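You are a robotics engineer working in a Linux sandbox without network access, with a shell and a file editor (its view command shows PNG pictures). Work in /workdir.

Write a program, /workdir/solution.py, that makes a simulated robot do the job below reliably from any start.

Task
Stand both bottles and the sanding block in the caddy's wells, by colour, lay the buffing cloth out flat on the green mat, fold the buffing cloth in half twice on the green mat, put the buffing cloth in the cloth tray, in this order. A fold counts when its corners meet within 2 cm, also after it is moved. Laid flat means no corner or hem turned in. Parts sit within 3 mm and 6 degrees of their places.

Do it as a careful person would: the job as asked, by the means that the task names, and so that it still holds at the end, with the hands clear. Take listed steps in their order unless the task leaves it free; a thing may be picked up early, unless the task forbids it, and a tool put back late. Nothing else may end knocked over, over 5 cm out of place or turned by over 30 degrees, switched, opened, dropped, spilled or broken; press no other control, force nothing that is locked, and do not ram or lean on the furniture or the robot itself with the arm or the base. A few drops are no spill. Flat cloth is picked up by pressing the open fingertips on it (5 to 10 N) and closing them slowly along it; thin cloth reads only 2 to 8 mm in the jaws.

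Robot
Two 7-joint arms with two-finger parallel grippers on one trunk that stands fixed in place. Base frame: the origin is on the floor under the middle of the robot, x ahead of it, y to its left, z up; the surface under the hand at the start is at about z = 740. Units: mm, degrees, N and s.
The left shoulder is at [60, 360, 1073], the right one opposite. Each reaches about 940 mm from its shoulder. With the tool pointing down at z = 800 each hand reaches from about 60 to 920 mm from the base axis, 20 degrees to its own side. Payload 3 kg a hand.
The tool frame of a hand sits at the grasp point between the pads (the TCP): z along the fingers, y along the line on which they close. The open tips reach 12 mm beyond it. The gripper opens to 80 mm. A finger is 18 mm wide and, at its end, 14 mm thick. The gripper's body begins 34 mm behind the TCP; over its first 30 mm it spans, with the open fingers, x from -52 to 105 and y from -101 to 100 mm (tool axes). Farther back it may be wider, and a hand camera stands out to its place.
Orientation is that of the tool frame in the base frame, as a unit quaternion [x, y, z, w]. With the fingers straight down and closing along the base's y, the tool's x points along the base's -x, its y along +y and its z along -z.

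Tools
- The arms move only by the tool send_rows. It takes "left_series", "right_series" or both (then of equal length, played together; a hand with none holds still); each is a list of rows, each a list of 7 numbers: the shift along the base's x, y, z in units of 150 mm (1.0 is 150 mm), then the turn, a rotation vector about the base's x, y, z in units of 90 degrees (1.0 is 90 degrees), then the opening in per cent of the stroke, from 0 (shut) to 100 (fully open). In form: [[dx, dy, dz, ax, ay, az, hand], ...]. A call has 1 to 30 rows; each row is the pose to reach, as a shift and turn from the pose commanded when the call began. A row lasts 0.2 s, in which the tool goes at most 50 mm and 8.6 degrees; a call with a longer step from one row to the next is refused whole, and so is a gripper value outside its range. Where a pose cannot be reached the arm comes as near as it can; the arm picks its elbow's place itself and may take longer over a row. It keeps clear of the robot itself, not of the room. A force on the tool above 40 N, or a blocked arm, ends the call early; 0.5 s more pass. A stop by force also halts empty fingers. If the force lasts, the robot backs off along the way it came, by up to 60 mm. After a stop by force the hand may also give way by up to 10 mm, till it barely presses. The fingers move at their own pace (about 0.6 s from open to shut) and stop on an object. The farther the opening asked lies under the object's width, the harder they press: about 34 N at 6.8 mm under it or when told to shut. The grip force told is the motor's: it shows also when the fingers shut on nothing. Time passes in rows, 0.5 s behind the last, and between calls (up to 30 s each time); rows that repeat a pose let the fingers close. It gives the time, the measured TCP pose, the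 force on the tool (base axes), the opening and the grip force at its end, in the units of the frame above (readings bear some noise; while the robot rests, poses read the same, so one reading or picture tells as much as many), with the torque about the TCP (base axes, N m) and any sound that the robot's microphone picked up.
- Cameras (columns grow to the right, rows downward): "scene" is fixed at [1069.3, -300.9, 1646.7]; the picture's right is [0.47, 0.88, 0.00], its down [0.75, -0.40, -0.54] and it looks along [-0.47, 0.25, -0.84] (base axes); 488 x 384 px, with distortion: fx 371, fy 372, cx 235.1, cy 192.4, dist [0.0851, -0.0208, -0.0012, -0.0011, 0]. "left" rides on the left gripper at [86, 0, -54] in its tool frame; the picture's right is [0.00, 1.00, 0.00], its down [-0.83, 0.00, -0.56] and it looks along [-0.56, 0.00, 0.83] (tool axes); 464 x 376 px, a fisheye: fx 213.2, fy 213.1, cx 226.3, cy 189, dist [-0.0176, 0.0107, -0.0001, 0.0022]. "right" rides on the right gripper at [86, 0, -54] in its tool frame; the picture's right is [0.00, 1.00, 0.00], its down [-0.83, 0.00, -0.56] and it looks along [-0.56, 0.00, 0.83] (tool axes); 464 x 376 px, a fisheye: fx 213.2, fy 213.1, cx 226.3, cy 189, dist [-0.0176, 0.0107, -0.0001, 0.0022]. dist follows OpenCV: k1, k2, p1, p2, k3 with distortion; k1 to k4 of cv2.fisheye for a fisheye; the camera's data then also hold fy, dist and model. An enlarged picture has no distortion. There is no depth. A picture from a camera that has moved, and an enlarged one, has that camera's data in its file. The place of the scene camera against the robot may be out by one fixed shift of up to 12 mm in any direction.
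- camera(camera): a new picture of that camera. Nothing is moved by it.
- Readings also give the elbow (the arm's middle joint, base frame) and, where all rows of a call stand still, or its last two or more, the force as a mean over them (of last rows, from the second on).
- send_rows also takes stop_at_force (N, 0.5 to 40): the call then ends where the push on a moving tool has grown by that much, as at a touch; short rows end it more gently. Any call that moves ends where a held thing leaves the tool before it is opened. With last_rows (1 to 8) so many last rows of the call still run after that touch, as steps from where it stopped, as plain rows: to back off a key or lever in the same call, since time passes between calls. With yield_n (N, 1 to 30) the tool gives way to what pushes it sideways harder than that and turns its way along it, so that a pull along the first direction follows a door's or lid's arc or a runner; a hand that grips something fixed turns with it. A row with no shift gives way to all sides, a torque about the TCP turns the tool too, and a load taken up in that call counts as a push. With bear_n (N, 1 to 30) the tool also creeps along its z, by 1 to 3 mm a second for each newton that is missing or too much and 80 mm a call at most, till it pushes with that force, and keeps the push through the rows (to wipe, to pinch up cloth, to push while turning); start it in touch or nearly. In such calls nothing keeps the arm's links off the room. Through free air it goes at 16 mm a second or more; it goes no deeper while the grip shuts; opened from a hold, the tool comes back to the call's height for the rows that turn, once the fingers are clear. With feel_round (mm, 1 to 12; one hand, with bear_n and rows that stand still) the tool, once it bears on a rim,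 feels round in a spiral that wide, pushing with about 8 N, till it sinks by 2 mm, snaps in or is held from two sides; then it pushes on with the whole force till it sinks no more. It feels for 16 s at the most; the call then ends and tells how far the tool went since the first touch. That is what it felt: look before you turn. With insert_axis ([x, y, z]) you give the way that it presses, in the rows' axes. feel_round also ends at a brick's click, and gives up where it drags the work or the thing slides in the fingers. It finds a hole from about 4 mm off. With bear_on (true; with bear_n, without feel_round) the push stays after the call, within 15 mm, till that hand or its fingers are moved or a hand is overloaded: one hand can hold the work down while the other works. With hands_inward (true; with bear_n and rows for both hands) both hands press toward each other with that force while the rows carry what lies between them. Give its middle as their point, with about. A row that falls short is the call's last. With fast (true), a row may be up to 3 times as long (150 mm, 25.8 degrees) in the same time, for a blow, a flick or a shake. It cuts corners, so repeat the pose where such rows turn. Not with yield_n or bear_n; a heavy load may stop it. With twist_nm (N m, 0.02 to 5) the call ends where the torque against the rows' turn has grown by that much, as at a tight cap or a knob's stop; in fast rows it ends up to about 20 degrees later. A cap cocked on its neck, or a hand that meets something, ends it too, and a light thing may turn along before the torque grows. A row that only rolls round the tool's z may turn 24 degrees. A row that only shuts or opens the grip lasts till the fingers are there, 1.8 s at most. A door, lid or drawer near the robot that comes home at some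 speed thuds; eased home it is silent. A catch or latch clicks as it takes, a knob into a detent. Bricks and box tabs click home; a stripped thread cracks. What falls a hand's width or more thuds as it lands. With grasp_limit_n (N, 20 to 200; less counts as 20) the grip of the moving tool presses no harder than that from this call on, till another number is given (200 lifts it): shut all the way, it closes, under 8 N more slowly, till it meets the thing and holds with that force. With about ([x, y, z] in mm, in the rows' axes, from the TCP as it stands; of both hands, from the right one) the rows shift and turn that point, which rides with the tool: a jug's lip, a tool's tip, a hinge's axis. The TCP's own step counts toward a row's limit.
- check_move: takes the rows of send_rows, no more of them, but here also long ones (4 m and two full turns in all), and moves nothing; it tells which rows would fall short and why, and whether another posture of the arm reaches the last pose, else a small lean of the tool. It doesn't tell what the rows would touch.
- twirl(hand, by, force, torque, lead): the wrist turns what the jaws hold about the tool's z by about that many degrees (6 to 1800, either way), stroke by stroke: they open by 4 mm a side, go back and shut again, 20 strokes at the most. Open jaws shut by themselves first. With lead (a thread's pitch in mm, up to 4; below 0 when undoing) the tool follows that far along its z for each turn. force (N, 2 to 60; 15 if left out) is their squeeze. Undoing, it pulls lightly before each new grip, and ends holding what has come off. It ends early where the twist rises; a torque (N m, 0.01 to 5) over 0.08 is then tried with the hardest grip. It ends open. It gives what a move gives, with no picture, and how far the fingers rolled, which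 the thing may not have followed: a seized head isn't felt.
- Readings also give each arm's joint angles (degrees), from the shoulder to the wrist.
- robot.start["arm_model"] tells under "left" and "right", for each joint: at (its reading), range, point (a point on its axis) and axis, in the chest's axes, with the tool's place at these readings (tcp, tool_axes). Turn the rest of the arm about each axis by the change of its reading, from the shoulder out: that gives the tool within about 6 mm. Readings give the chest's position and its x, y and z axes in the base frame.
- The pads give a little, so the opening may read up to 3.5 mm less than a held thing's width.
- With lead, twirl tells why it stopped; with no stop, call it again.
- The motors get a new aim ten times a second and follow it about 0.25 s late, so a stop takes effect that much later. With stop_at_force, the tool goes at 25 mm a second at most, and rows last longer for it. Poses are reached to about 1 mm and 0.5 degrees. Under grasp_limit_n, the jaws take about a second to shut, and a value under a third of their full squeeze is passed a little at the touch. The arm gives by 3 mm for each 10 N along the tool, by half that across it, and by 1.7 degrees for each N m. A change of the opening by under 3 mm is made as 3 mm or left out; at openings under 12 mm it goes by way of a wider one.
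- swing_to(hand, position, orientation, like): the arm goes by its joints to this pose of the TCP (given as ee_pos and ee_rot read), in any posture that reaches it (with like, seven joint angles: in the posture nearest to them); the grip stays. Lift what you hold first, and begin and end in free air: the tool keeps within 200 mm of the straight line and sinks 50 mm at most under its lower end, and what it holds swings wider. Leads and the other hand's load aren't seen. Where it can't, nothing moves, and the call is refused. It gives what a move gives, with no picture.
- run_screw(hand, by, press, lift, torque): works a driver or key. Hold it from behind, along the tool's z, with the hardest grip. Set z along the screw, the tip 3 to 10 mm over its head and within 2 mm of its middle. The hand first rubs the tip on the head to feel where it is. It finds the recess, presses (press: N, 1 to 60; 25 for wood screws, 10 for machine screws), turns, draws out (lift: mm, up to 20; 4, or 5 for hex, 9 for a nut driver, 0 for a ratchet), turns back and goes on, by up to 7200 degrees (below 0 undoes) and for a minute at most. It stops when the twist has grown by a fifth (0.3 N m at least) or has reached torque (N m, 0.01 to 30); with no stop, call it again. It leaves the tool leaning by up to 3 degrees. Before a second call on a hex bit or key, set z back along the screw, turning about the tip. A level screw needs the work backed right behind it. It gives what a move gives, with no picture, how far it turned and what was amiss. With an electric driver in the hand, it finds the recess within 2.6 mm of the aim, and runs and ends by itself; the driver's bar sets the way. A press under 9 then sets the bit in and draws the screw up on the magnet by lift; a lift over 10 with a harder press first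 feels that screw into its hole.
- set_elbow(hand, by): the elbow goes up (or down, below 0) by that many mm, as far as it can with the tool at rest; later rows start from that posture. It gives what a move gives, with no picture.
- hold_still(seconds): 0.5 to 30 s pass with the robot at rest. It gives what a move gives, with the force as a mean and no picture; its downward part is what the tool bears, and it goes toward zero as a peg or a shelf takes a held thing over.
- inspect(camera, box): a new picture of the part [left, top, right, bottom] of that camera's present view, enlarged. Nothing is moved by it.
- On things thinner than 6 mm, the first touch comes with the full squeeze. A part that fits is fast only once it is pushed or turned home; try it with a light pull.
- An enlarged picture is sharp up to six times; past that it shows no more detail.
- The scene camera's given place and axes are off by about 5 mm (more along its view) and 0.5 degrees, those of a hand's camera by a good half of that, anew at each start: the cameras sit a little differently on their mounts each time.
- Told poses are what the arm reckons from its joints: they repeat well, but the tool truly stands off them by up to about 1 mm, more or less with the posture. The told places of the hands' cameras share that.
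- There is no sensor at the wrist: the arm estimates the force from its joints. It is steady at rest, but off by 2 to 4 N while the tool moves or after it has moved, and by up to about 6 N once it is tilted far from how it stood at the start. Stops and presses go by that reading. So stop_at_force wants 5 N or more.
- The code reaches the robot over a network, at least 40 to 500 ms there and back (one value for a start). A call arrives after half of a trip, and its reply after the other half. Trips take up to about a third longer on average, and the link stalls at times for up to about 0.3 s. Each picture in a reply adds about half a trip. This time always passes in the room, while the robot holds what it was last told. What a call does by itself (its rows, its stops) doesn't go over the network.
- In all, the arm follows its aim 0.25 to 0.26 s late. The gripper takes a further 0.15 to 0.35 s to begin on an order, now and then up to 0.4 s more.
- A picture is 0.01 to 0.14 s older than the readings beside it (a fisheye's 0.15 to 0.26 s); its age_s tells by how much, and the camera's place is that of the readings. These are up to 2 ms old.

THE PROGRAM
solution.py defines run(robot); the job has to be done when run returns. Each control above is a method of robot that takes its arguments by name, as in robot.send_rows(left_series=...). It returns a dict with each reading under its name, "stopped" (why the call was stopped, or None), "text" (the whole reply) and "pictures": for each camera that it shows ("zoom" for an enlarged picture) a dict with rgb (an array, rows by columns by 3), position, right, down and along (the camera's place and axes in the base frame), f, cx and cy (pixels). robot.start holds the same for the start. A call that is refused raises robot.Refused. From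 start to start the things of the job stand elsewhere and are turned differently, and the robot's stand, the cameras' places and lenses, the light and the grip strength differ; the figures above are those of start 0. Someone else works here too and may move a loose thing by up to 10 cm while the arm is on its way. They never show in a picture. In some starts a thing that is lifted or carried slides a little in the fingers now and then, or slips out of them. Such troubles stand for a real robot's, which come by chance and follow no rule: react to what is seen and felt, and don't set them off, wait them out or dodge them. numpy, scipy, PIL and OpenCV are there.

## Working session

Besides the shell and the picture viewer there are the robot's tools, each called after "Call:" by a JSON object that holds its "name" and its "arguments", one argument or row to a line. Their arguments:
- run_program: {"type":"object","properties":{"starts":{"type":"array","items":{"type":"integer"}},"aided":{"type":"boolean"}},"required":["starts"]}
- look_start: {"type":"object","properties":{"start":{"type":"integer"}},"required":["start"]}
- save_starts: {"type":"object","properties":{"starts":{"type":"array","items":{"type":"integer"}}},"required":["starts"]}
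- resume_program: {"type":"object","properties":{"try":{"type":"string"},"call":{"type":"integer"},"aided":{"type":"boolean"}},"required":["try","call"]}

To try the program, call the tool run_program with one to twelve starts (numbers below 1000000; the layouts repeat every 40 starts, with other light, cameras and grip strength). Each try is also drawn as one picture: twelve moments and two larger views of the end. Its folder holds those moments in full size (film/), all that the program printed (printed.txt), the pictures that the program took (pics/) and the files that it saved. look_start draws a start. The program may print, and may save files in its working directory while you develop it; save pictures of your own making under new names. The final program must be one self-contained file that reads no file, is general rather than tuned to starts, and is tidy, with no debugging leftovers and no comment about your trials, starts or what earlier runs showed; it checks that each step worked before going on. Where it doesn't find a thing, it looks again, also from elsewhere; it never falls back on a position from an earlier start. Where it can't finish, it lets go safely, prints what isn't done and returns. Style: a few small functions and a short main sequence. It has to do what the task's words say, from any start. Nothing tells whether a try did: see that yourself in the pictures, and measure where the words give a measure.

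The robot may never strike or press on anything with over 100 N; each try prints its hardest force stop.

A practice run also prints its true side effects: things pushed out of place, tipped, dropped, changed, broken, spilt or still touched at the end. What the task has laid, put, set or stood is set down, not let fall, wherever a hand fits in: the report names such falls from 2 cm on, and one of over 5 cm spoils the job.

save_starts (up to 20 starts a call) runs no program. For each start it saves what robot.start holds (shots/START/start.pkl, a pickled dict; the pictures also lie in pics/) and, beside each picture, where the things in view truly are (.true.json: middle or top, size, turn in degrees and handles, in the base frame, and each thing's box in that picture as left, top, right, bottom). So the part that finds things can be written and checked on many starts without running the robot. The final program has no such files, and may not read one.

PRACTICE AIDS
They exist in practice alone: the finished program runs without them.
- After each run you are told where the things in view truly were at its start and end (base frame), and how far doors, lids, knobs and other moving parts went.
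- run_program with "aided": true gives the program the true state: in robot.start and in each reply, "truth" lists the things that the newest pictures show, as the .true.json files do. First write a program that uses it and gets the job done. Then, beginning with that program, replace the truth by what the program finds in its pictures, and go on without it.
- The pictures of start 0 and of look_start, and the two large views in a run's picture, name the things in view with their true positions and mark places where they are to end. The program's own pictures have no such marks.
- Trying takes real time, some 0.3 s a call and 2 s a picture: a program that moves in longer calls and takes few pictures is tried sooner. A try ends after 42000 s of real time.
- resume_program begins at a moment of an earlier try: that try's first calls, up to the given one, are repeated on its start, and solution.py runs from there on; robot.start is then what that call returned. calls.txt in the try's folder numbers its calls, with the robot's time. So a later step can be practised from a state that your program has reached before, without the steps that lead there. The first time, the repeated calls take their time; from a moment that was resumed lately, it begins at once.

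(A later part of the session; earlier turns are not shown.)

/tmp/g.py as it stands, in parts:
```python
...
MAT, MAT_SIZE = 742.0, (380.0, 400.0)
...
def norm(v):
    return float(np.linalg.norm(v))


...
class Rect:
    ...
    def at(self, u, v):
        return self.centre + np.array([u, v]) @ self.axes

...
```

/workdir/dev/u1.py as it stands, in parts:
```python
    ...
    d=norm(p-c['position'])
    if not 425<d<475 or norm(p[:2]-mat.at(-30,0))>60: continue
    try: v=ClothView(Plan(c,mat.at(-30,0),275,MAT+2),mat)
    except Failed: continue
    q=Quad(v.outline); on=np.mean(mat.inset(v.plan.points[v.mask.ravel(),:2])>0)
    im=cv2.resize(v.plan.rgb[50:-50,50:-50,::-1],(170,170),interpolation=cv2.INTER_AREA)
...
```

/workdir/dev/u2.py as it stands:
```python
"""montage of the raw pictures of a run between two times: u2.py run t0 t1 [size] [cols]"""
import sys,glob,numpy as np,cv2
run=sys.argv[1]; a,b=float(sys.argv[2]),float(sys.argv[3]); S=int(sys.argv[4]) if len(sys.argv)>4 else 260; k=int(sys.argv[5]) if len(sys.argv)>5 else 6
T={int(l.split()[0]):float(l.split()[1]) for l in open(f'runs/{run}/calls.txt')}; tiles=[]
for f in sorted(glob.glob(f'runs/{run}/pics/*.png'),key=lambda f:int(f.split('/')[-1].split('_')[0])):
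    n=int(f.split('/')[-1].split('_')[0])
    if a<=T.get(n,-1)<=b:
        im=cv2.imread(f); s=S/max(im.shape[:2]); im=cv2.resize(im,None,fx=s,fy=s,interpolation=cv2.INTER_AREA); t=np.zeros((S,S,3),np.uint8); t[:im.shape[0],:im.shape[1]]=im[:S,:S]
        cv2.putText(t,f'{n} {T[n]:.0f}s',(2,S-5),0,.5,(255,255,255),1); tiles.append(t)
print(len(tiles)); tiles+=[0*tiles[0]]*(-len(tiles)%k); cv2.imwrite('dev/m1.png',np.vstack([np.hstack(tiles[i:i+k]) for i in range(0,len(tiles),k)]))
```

```bash
cd /workdir && python3 - <<'E'
import re
new="""_c=[float(l.split()[1]) for l in open(f'runs/{run}/calls.txt') if l.split()[3] in ('camera','inspect')]; T=dict(zip(sorted({int(f.split('/')[-1].split('_')[0]) for f in glob.glob(f'runs/{run}/pics/*.png')})[1:],_c))"""
for f in ('dev/u1.py','dev/u2.py'):
    s=open(f).read().replace("T={int(l.split()[0]):float(l.split()[1]) for l in open(f'runs/{run}/calls.txt')}",new)
    s=s.replace("if not 425<d<475 or norm(p[:2]-mat.at(-30,0))>60: continue","if abs(norm(c['position']-[*mat.at(-30,0),MAT])-446.5)>3: continue")
    open(f,'w').write(s)
E
rm -f dev/m1.png dev/m2.png; python3 dev/u1.py 200_start26 752 103 -79
```

```text
70
```

View /workdir/dev/m1.png

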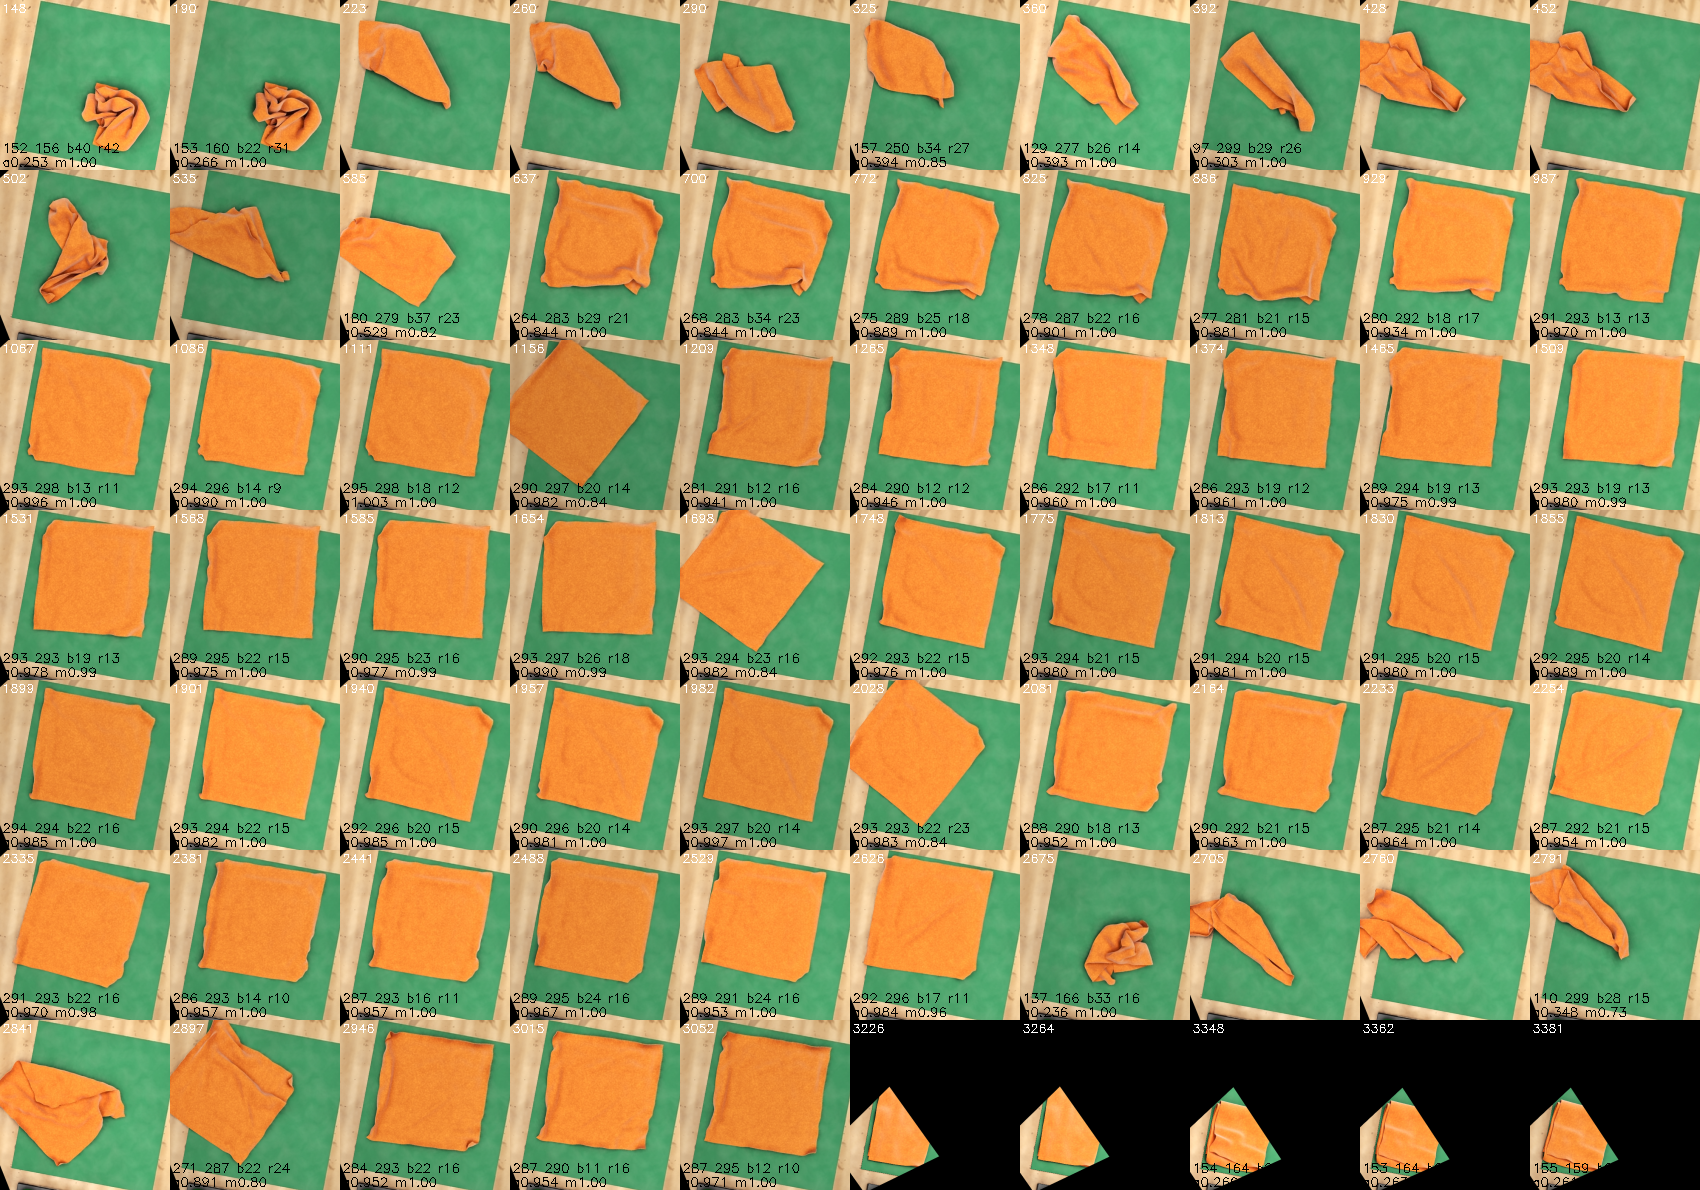

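```bash
cd /workdir && sed -i 's/    q=Quad(v.outline); on=/    if v.plan.seen.mean()<0.7: continue\n    q=Quad(v.outline); on=/' dev/u1.py && rm -f dev/m1.png; for a in "21 684 7 82" "22 702 38 88" "24 703 -81 -97" "27 678 36 93" "28 725 62 80"; do set -- $a; python3 dev/u1.py 200_start$a; cp dev/m1.png /tmp/u$1.png; done; python3 -c "
import cv2,numpy as np
R=lambda n:cv2.copyMakeBorder(cv2.imread(f'/tmp/u{n}.png'),0,8,0,0,0)
cv2.imwrite('dev/m1.png',np.vstack([R(21),R(22),R(24)])); cv2.imwrite('dev/m2.png',np.vstack([R(27),R(28)]))"
```

```text
19
34
20
18
38
```

View /workdir/dev/m1.png

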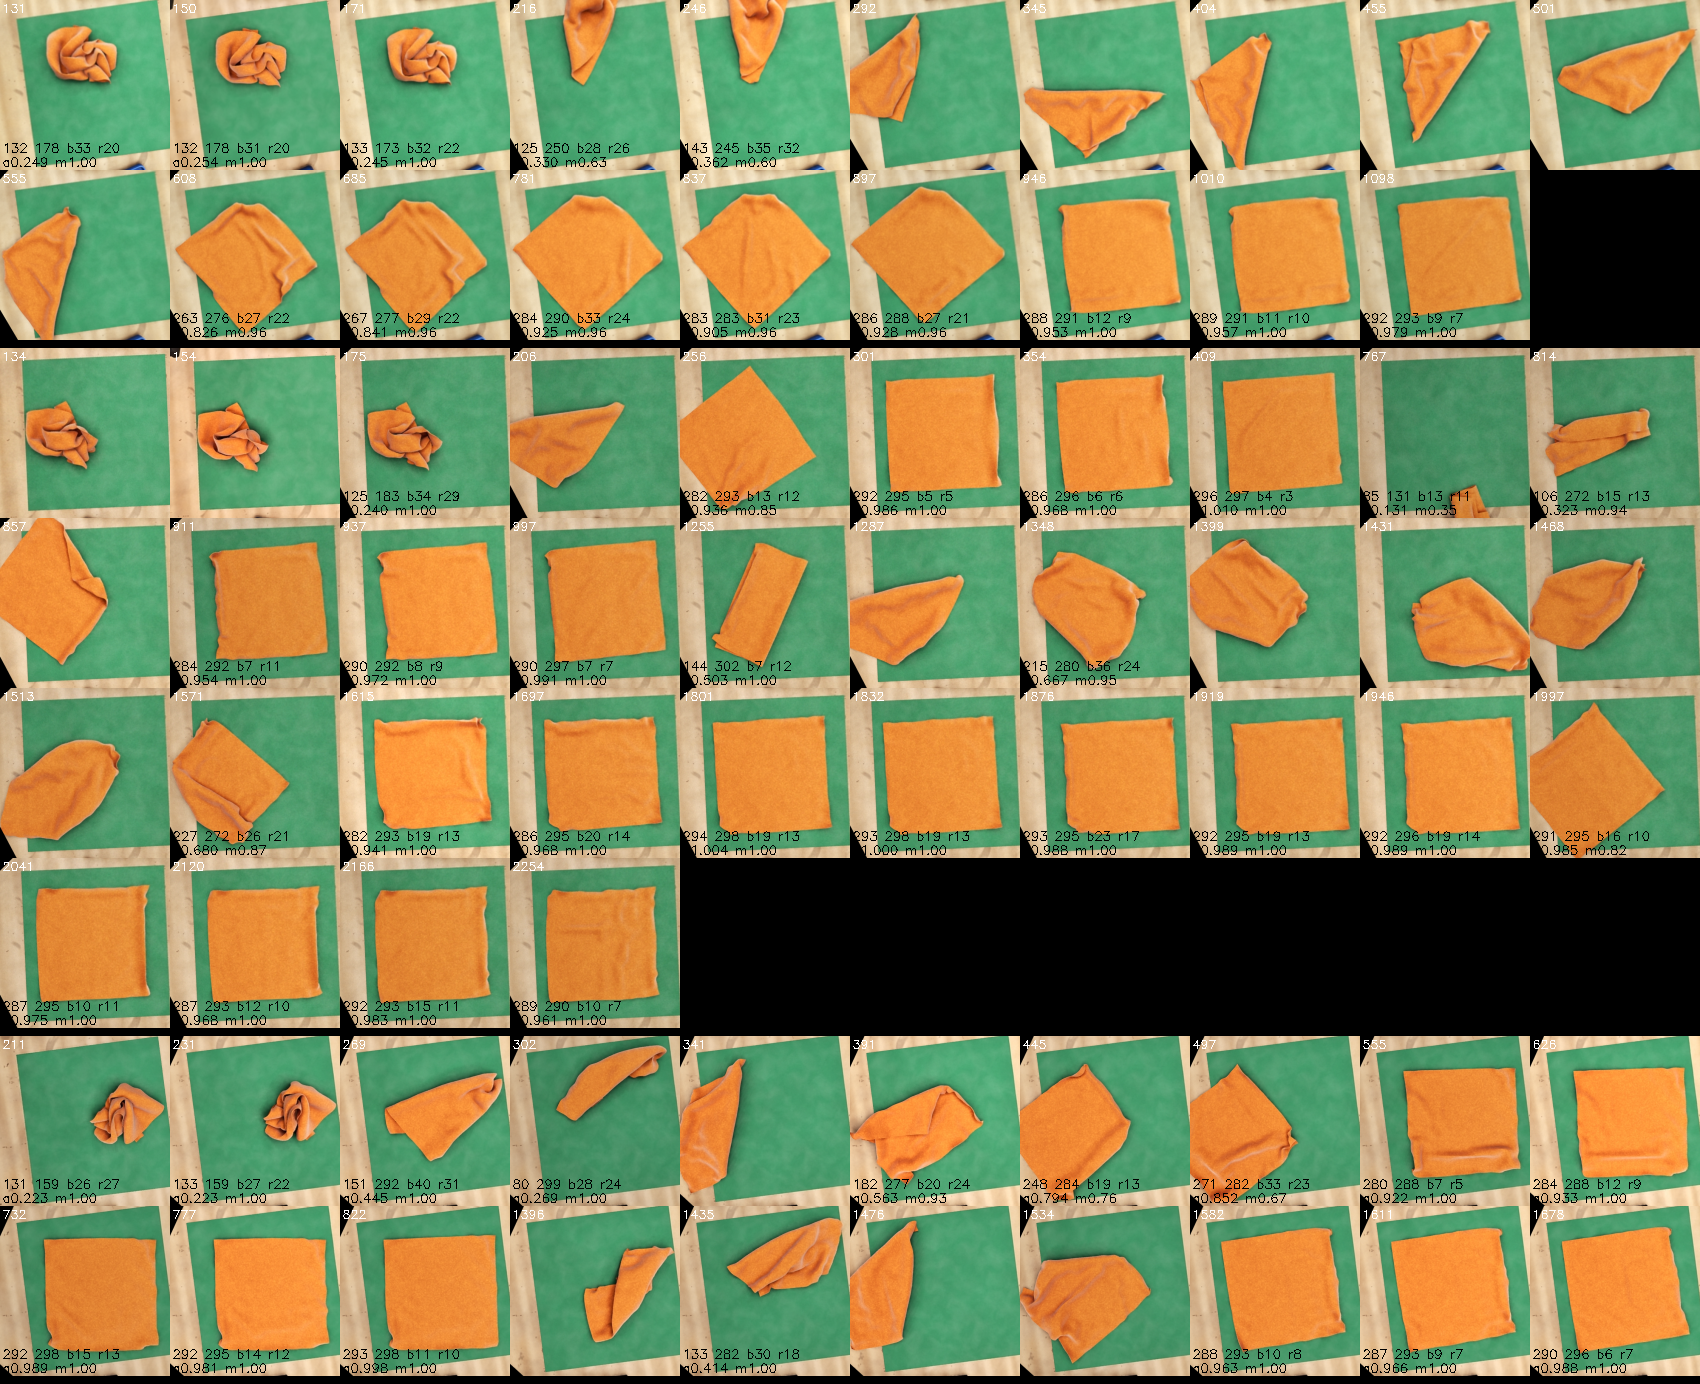

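View /workdir/dev/m2.png

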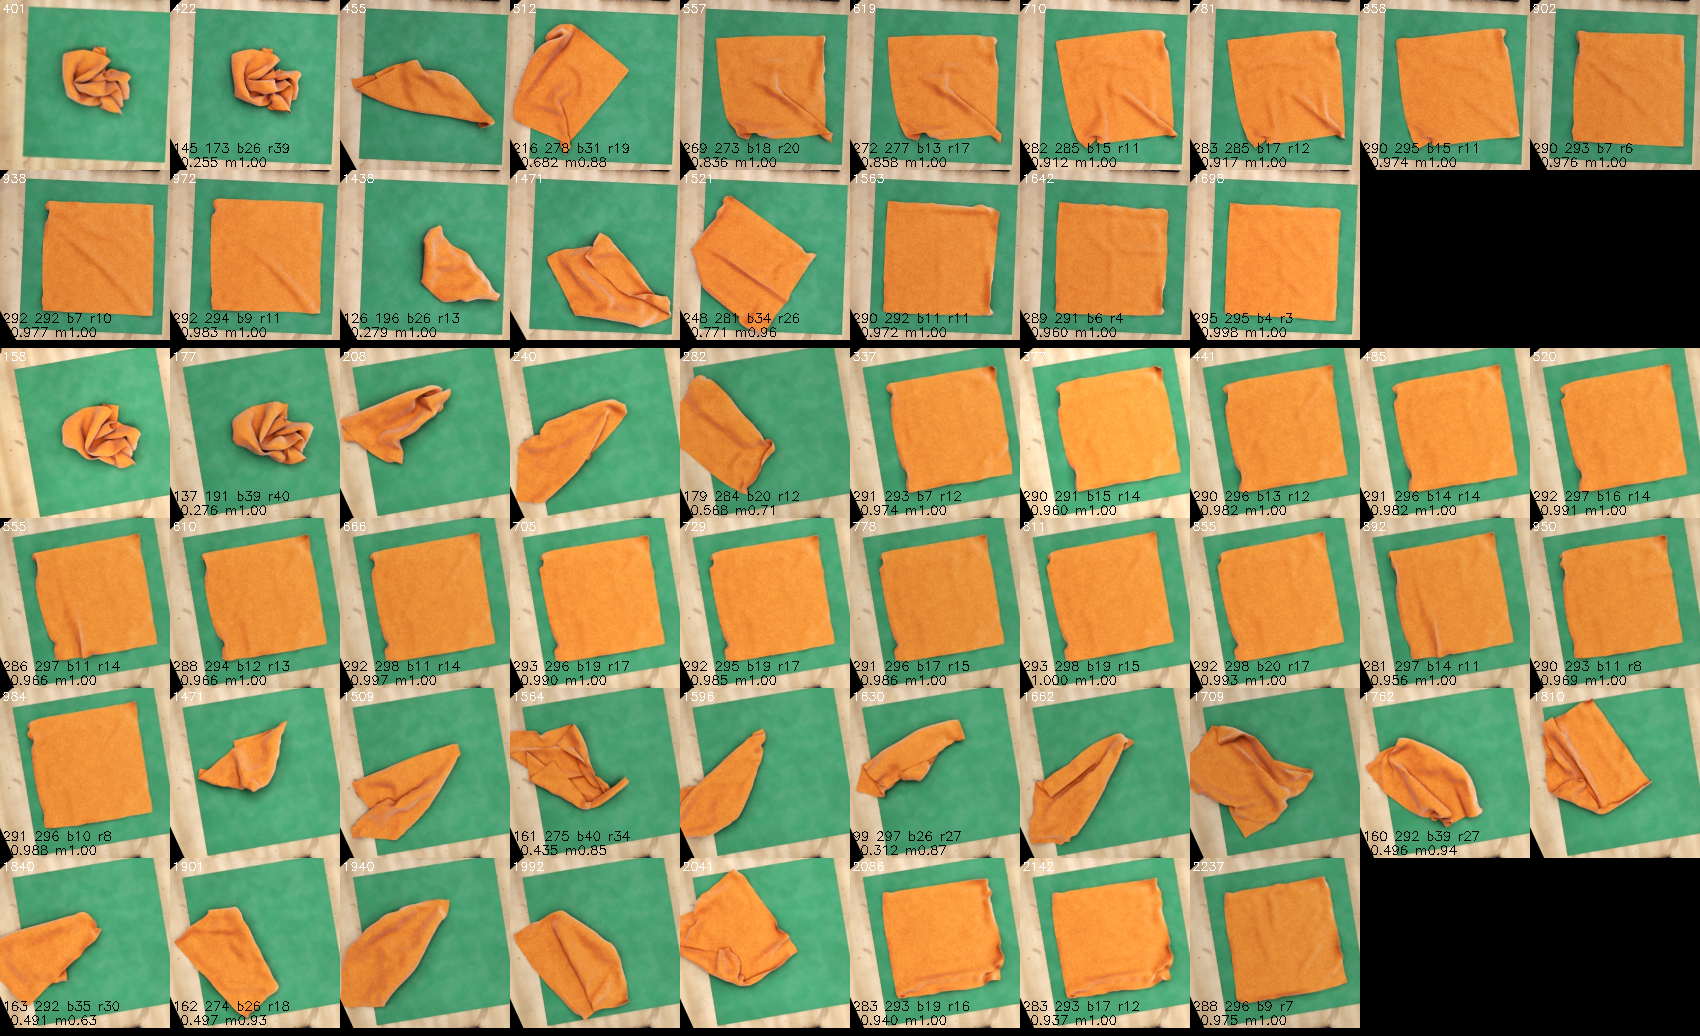

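```bash
cd /workdir; for r in 198 196 194 193; do for d in runs/${r}_start*; do [ -f $d/log.txt ] && echo -n "${d#*start}:$(grep -E '^  -> tip|^  shut' $d/log.txt | grep -A1 'tip' | grep shut | head -3 | sed 's/.*\[\(.*\)\].*/\1/' | tr '\n' ',') "; done; echo; done; for a in "20 655 89 85" "23 699 -124 -95" "25 744 -1 -82" "29 719 18 88"; do set -- $a; python3 dev/u1.py 200_start$a >/dev/null; cp dev/m1.png /tmp/u$1.png; done; python3 dev/u2.py 200_start22 660 775 170 10; python3 -c "
import cv2,numpy as np
cv2.imwrite('dev/m2.png',np.vstack([cv2.imread(f'/tmp/u{n}.png')[:170] for n in (20,23,25,29)]+[cv2.imread('dev/m1.png')]))"
```

```text
166:4.2,1.8,3.5, 168:2.0, 172:1.9, 176:3.5,3.1, 201:4.0, 203:3.1,2.8,2.5, 204:1.8, 205:3.1,1.6,2.3, 209:2.0,3.7,3.1, 210:4.3,2.5,2.5, 211:3.8, 215:6.8,11.1,2.6, 
121: 123: 126: 128: 
0: 
121: 123: 124: 125: 126: 128: 129: 131: 132: 135: 136: 90: 
13
```

View /workdir/dev/m2.png

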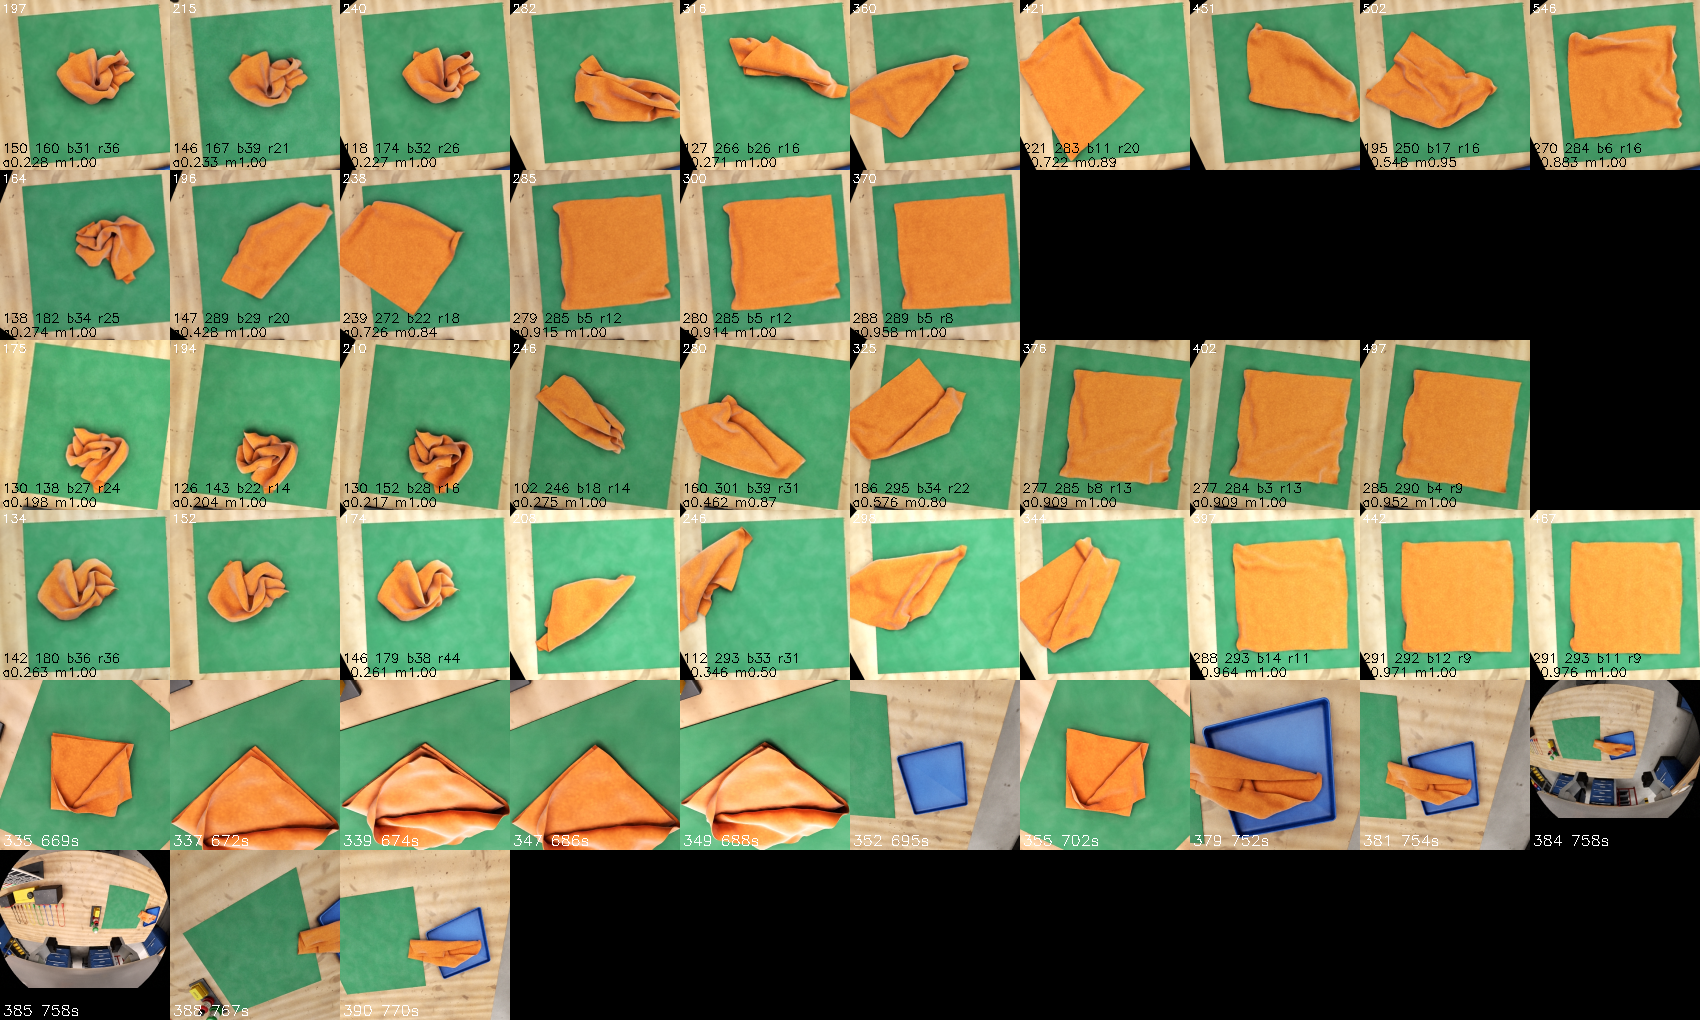

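```bash
cd /workdir; python3 - <<'E'
import glob,re
rows=[]
for d in sorted(glob.glob('runs/1[789]*_start*/log.txt')):
    seq=[]
    for l in open(d):
        m=re.match(r'RESULT smooth (\d+) curl \S+ area (\S+) (\d+) (\d+)',l)
        if m: seq.append(m.group(3))
        elif l.startswith('  ->') and seq:
            t=l.split(); seq.append({'SQUARE':'|','slant':'/','tip':'*'}[t[1]] if not (t[1]=='SQUARE' and abs(int(t[-3]))<90) else 'T')
        elif l.startswith('RESULT flat'):
            seq.append('='+l.split(']')[1].split()[0]); break
    t=open(d).read(); r=re.findall(r'RESULT tray .*=(\d+)/(\d+)',t.split('RESULT FAILED')[0]); 
    if seq and seq[-1][0]=='=': rows.append((d[5:-8].replace('_start',':'),seq,int(r[-1][1]) if r else None))
import numpy as np
for name,f in (('<=2 passes',lambda s:len(s)<=4),('3-4 passes',lambda s:len(s)>4 and all(x not in '|/*T' for x in s)),('re-laid',lambda s:any(x in '|/*T' for x in s))):
    v=[r for _,s,r in rows if f(s) and r]; print(name,len(v),np.mean(np.array(v)<=20).round(2),np.median(v))
for lo,hi in ((0,5),(6,7),(8,9),(10,20)):
    v=[r for _,s,r in rows if lo<=int(s[-1][1:])<=hi and r]; print('blunt',lo,hi,len(v),np.mean(np.array(v)<=20).round(2),np.median(v))
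for n,s,r in rows:
    if len(s)>4: print(n,' '.join(s)[:110],'->',r)
E
```

```text
Traceback (most recent call last):
  File "<stdin>", line 9, in <module>
KeyError: 'turn'
```

```bash
cd /workdir && cat > /tmp/m1.py <<'E'
import glob,re
rows=[]
for d in sorted(glob.glob('runs/1[789]?_start*/log.txt')):
    seq=[]
    for l in open(d):
        m=re.match(r'RESULT smooth (\d+) curl \S+ area (\S+) (\d+) (\d+)',l)
        if m: seq.append(m.group(3))
        elif l.startswith('  ->') and seq:
            t=l.split(); seq.append({'SQUARE':'|','slant':'/','tip':'*'}[t[1]] if not (t[1]=='SQUARE' and abs(int(t[-3]))<90) else 'T')
        elif l.startswith('RESULT flat'):
            seq.append('='+l.split(']')[1].split()[0]); break
    t=open(d).read(); r=re.findall(r'RESULT tray .*=(\d+)/(\d+)',t.split('RESULT FAILED')[0]); 
    if seq and seq[-1][0]=='=': rows.append((d[5:-8].replace('_start',':'),seq,int(r[-1][1]) if r else None))
import numpy as np
for name,f in (('<=2 passes',lambda s:len(s)<=3),('3-4 passes',lambda s:len(s)>3 and all(x not in '|/*T' for x in s)),('re-laid',lambda s:any(x in '|/*T' for x in s))):
    v=[r for _,s,r in rows if f(s) and r]; print(name,len(v),np.mean(np.array(v)<=20).round(2),np.median(v))
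for lo,hi in ((0,5),(6,7),(8,9),(10,20)):
    v=[r for _,s,r in rows if lo<=int(s[-1][1:])<=hi and r]; print('blunt',lo,hi,len(v),np.mean(np.array(v)<=20).round(2),np.median(v))
for n,s,r in rows:
    if len(s)>3: print(n,' '.join(s)[:110],'->',r)
E
python3 /tmp/m1.py
```

```text
Traceback (most recent call last):
  File "/tmp/m1.py", line 9, in <module>
    t=l.split(); seq.append({'SQUARE':'|','slant':'/','tip':'*'}[t[1]] if not (t[1]=='SQUARE' and abs(int(t[-3]))<90) else 'T')
                            ~~~~~~~~~~~~~~~~~~~~~~~~~~~~~~~~~~~~^^^^^^
KeyError: 'turn'
```

```bash
cd /workdir && sed -i "s/'tip':'\*'}/'tip':'*','turn':'T'}/" /tmp/m1.py && python3 /tmp/m1.py
```

```text
<=2 passes 31 0.81 14.0
3-4 passes 9 0.56 20.0
re-laid 21 0.57 20.0
blunt 0 5 22 0.73 13.0
blunt 6 7 14 0.71 17.0
blunt 8 9 15 0.6 20.0
blunt 10 20 10 0.7 16.5
170:11 21 21 | 13 8 =8 -> 33
170:18 7 5 T 3 3 =3 -> 9
170:19 31 26 T 9 11 =11 -> 17
170:44 17 14 | 9 14 T 9 7 =7 -> 47
170:7 5 5 T 4 4 =4 -> 11
170:9 10 8 | 8 6 =6 -> 31
172:11 18 18 | 9 7 =7 -> 10
172:17 11 10 T 10 10 | 6 5 / 10 10 | * * / | T * * * * * / | 11 11 T 13 9 =8 -> 24
172:2 11 4 T 7 5 =5 -> 21
172:8 13 8 | 7 10 T 6 8 T * * * * / | 6 6 T 11 11 T 9 14 / 12 13 | 13 13 =13 -> None
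172:9 13 10 | 10 10 T 8 7 =7 -> 42
176:1 8 7 8 7 =7 -> None
176:12 7 T 13 17 5 =5 -> None
176:14 20 | 9 5 6 =6 -> None
176:15 8 8 6 8 T 9 9 7 =7 -> None
176:16 30 29 24 24 | 10 10 6 =6 -> None
176:17 12 14 11 =11 -> None
176:19 6 5 4 =4 -> None
176:2 19 18 8 10 T 9 10 7 =7 -> None
176:6 9 8 6 =6 -> None
176:8 7 8 5 =5 -> None
176:9 21 11 7 =7 -> None
179:42 9 4 5 =5 -> 11
179:43 13 11 11 =11 -> 39
179:45 15 8 9 =9 -> 21
179:47 8 10 7 =7 -> 172
179:49 23 25 16 14 =13 -> None
179:50 17 | 9 13 11 11 T 10 7 8 =8 -> 18
179:51 14 12 10 =10 -> 16
179:52 27 T 31 32 T 30 28 30 30 T 12 11 8 =8 -> 162
179:57 10 10 5 =5 -> 15
179:80 10 7 5 =5 -> 8
179:81 13 5 4 4 =4 -> 26
185:44 6 10 11 =8 -> None
185:49 8 9 10 =6 -> None
185:50 22 22 20 24 25 T 17 15 9 =7 -> None
185:54 8 9 13 =6 -> None
185:55 15 9 8 =4 -> None
185:56 18 20 20 21 23 | 9 6 =6 -> None
185:59 12 10 8 =7 -> None
185:6 15 14 22 15 11 =5 -> None
185:8 13 14 11 11 6 | 9 8 =9 -> None
186:83 14 15 12 14 | 7 =4 -> None
186:85 8 11 12 14 | 8 8 =8 -> None
186:87 8 T 12 15 14 15 | 16 15 16 16 / 11 10 10 10 T 6 6 =6 -> 8
186:88 10 11 11 =10 -> None
195:123 14 15 / T 6 8 =8 -> 14
195:131 14 T 6 6 =7 -> 12
195:132 8 11 14 =8 -> 20
197:162 13 13 12 12 T 7 9 =6 -> 11
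197:178 8 14 14 14 T 14 13 14 =6 -> 20
198:172 17 24 28 28 | 9 8 =8 -> 17
198:203 15 17 17 14 | 11 7 =5 -> 36
198:205 19 19 14 14 | 20 21 19 19 / T 18 17 12 14 | 15 14 20 20 / T 11 13 =8 -> 20
198:209 15 30 26 26 | 5 19 16 14 / | 14 13 14 14 | 13 11 11 6 =9 -> 26
```

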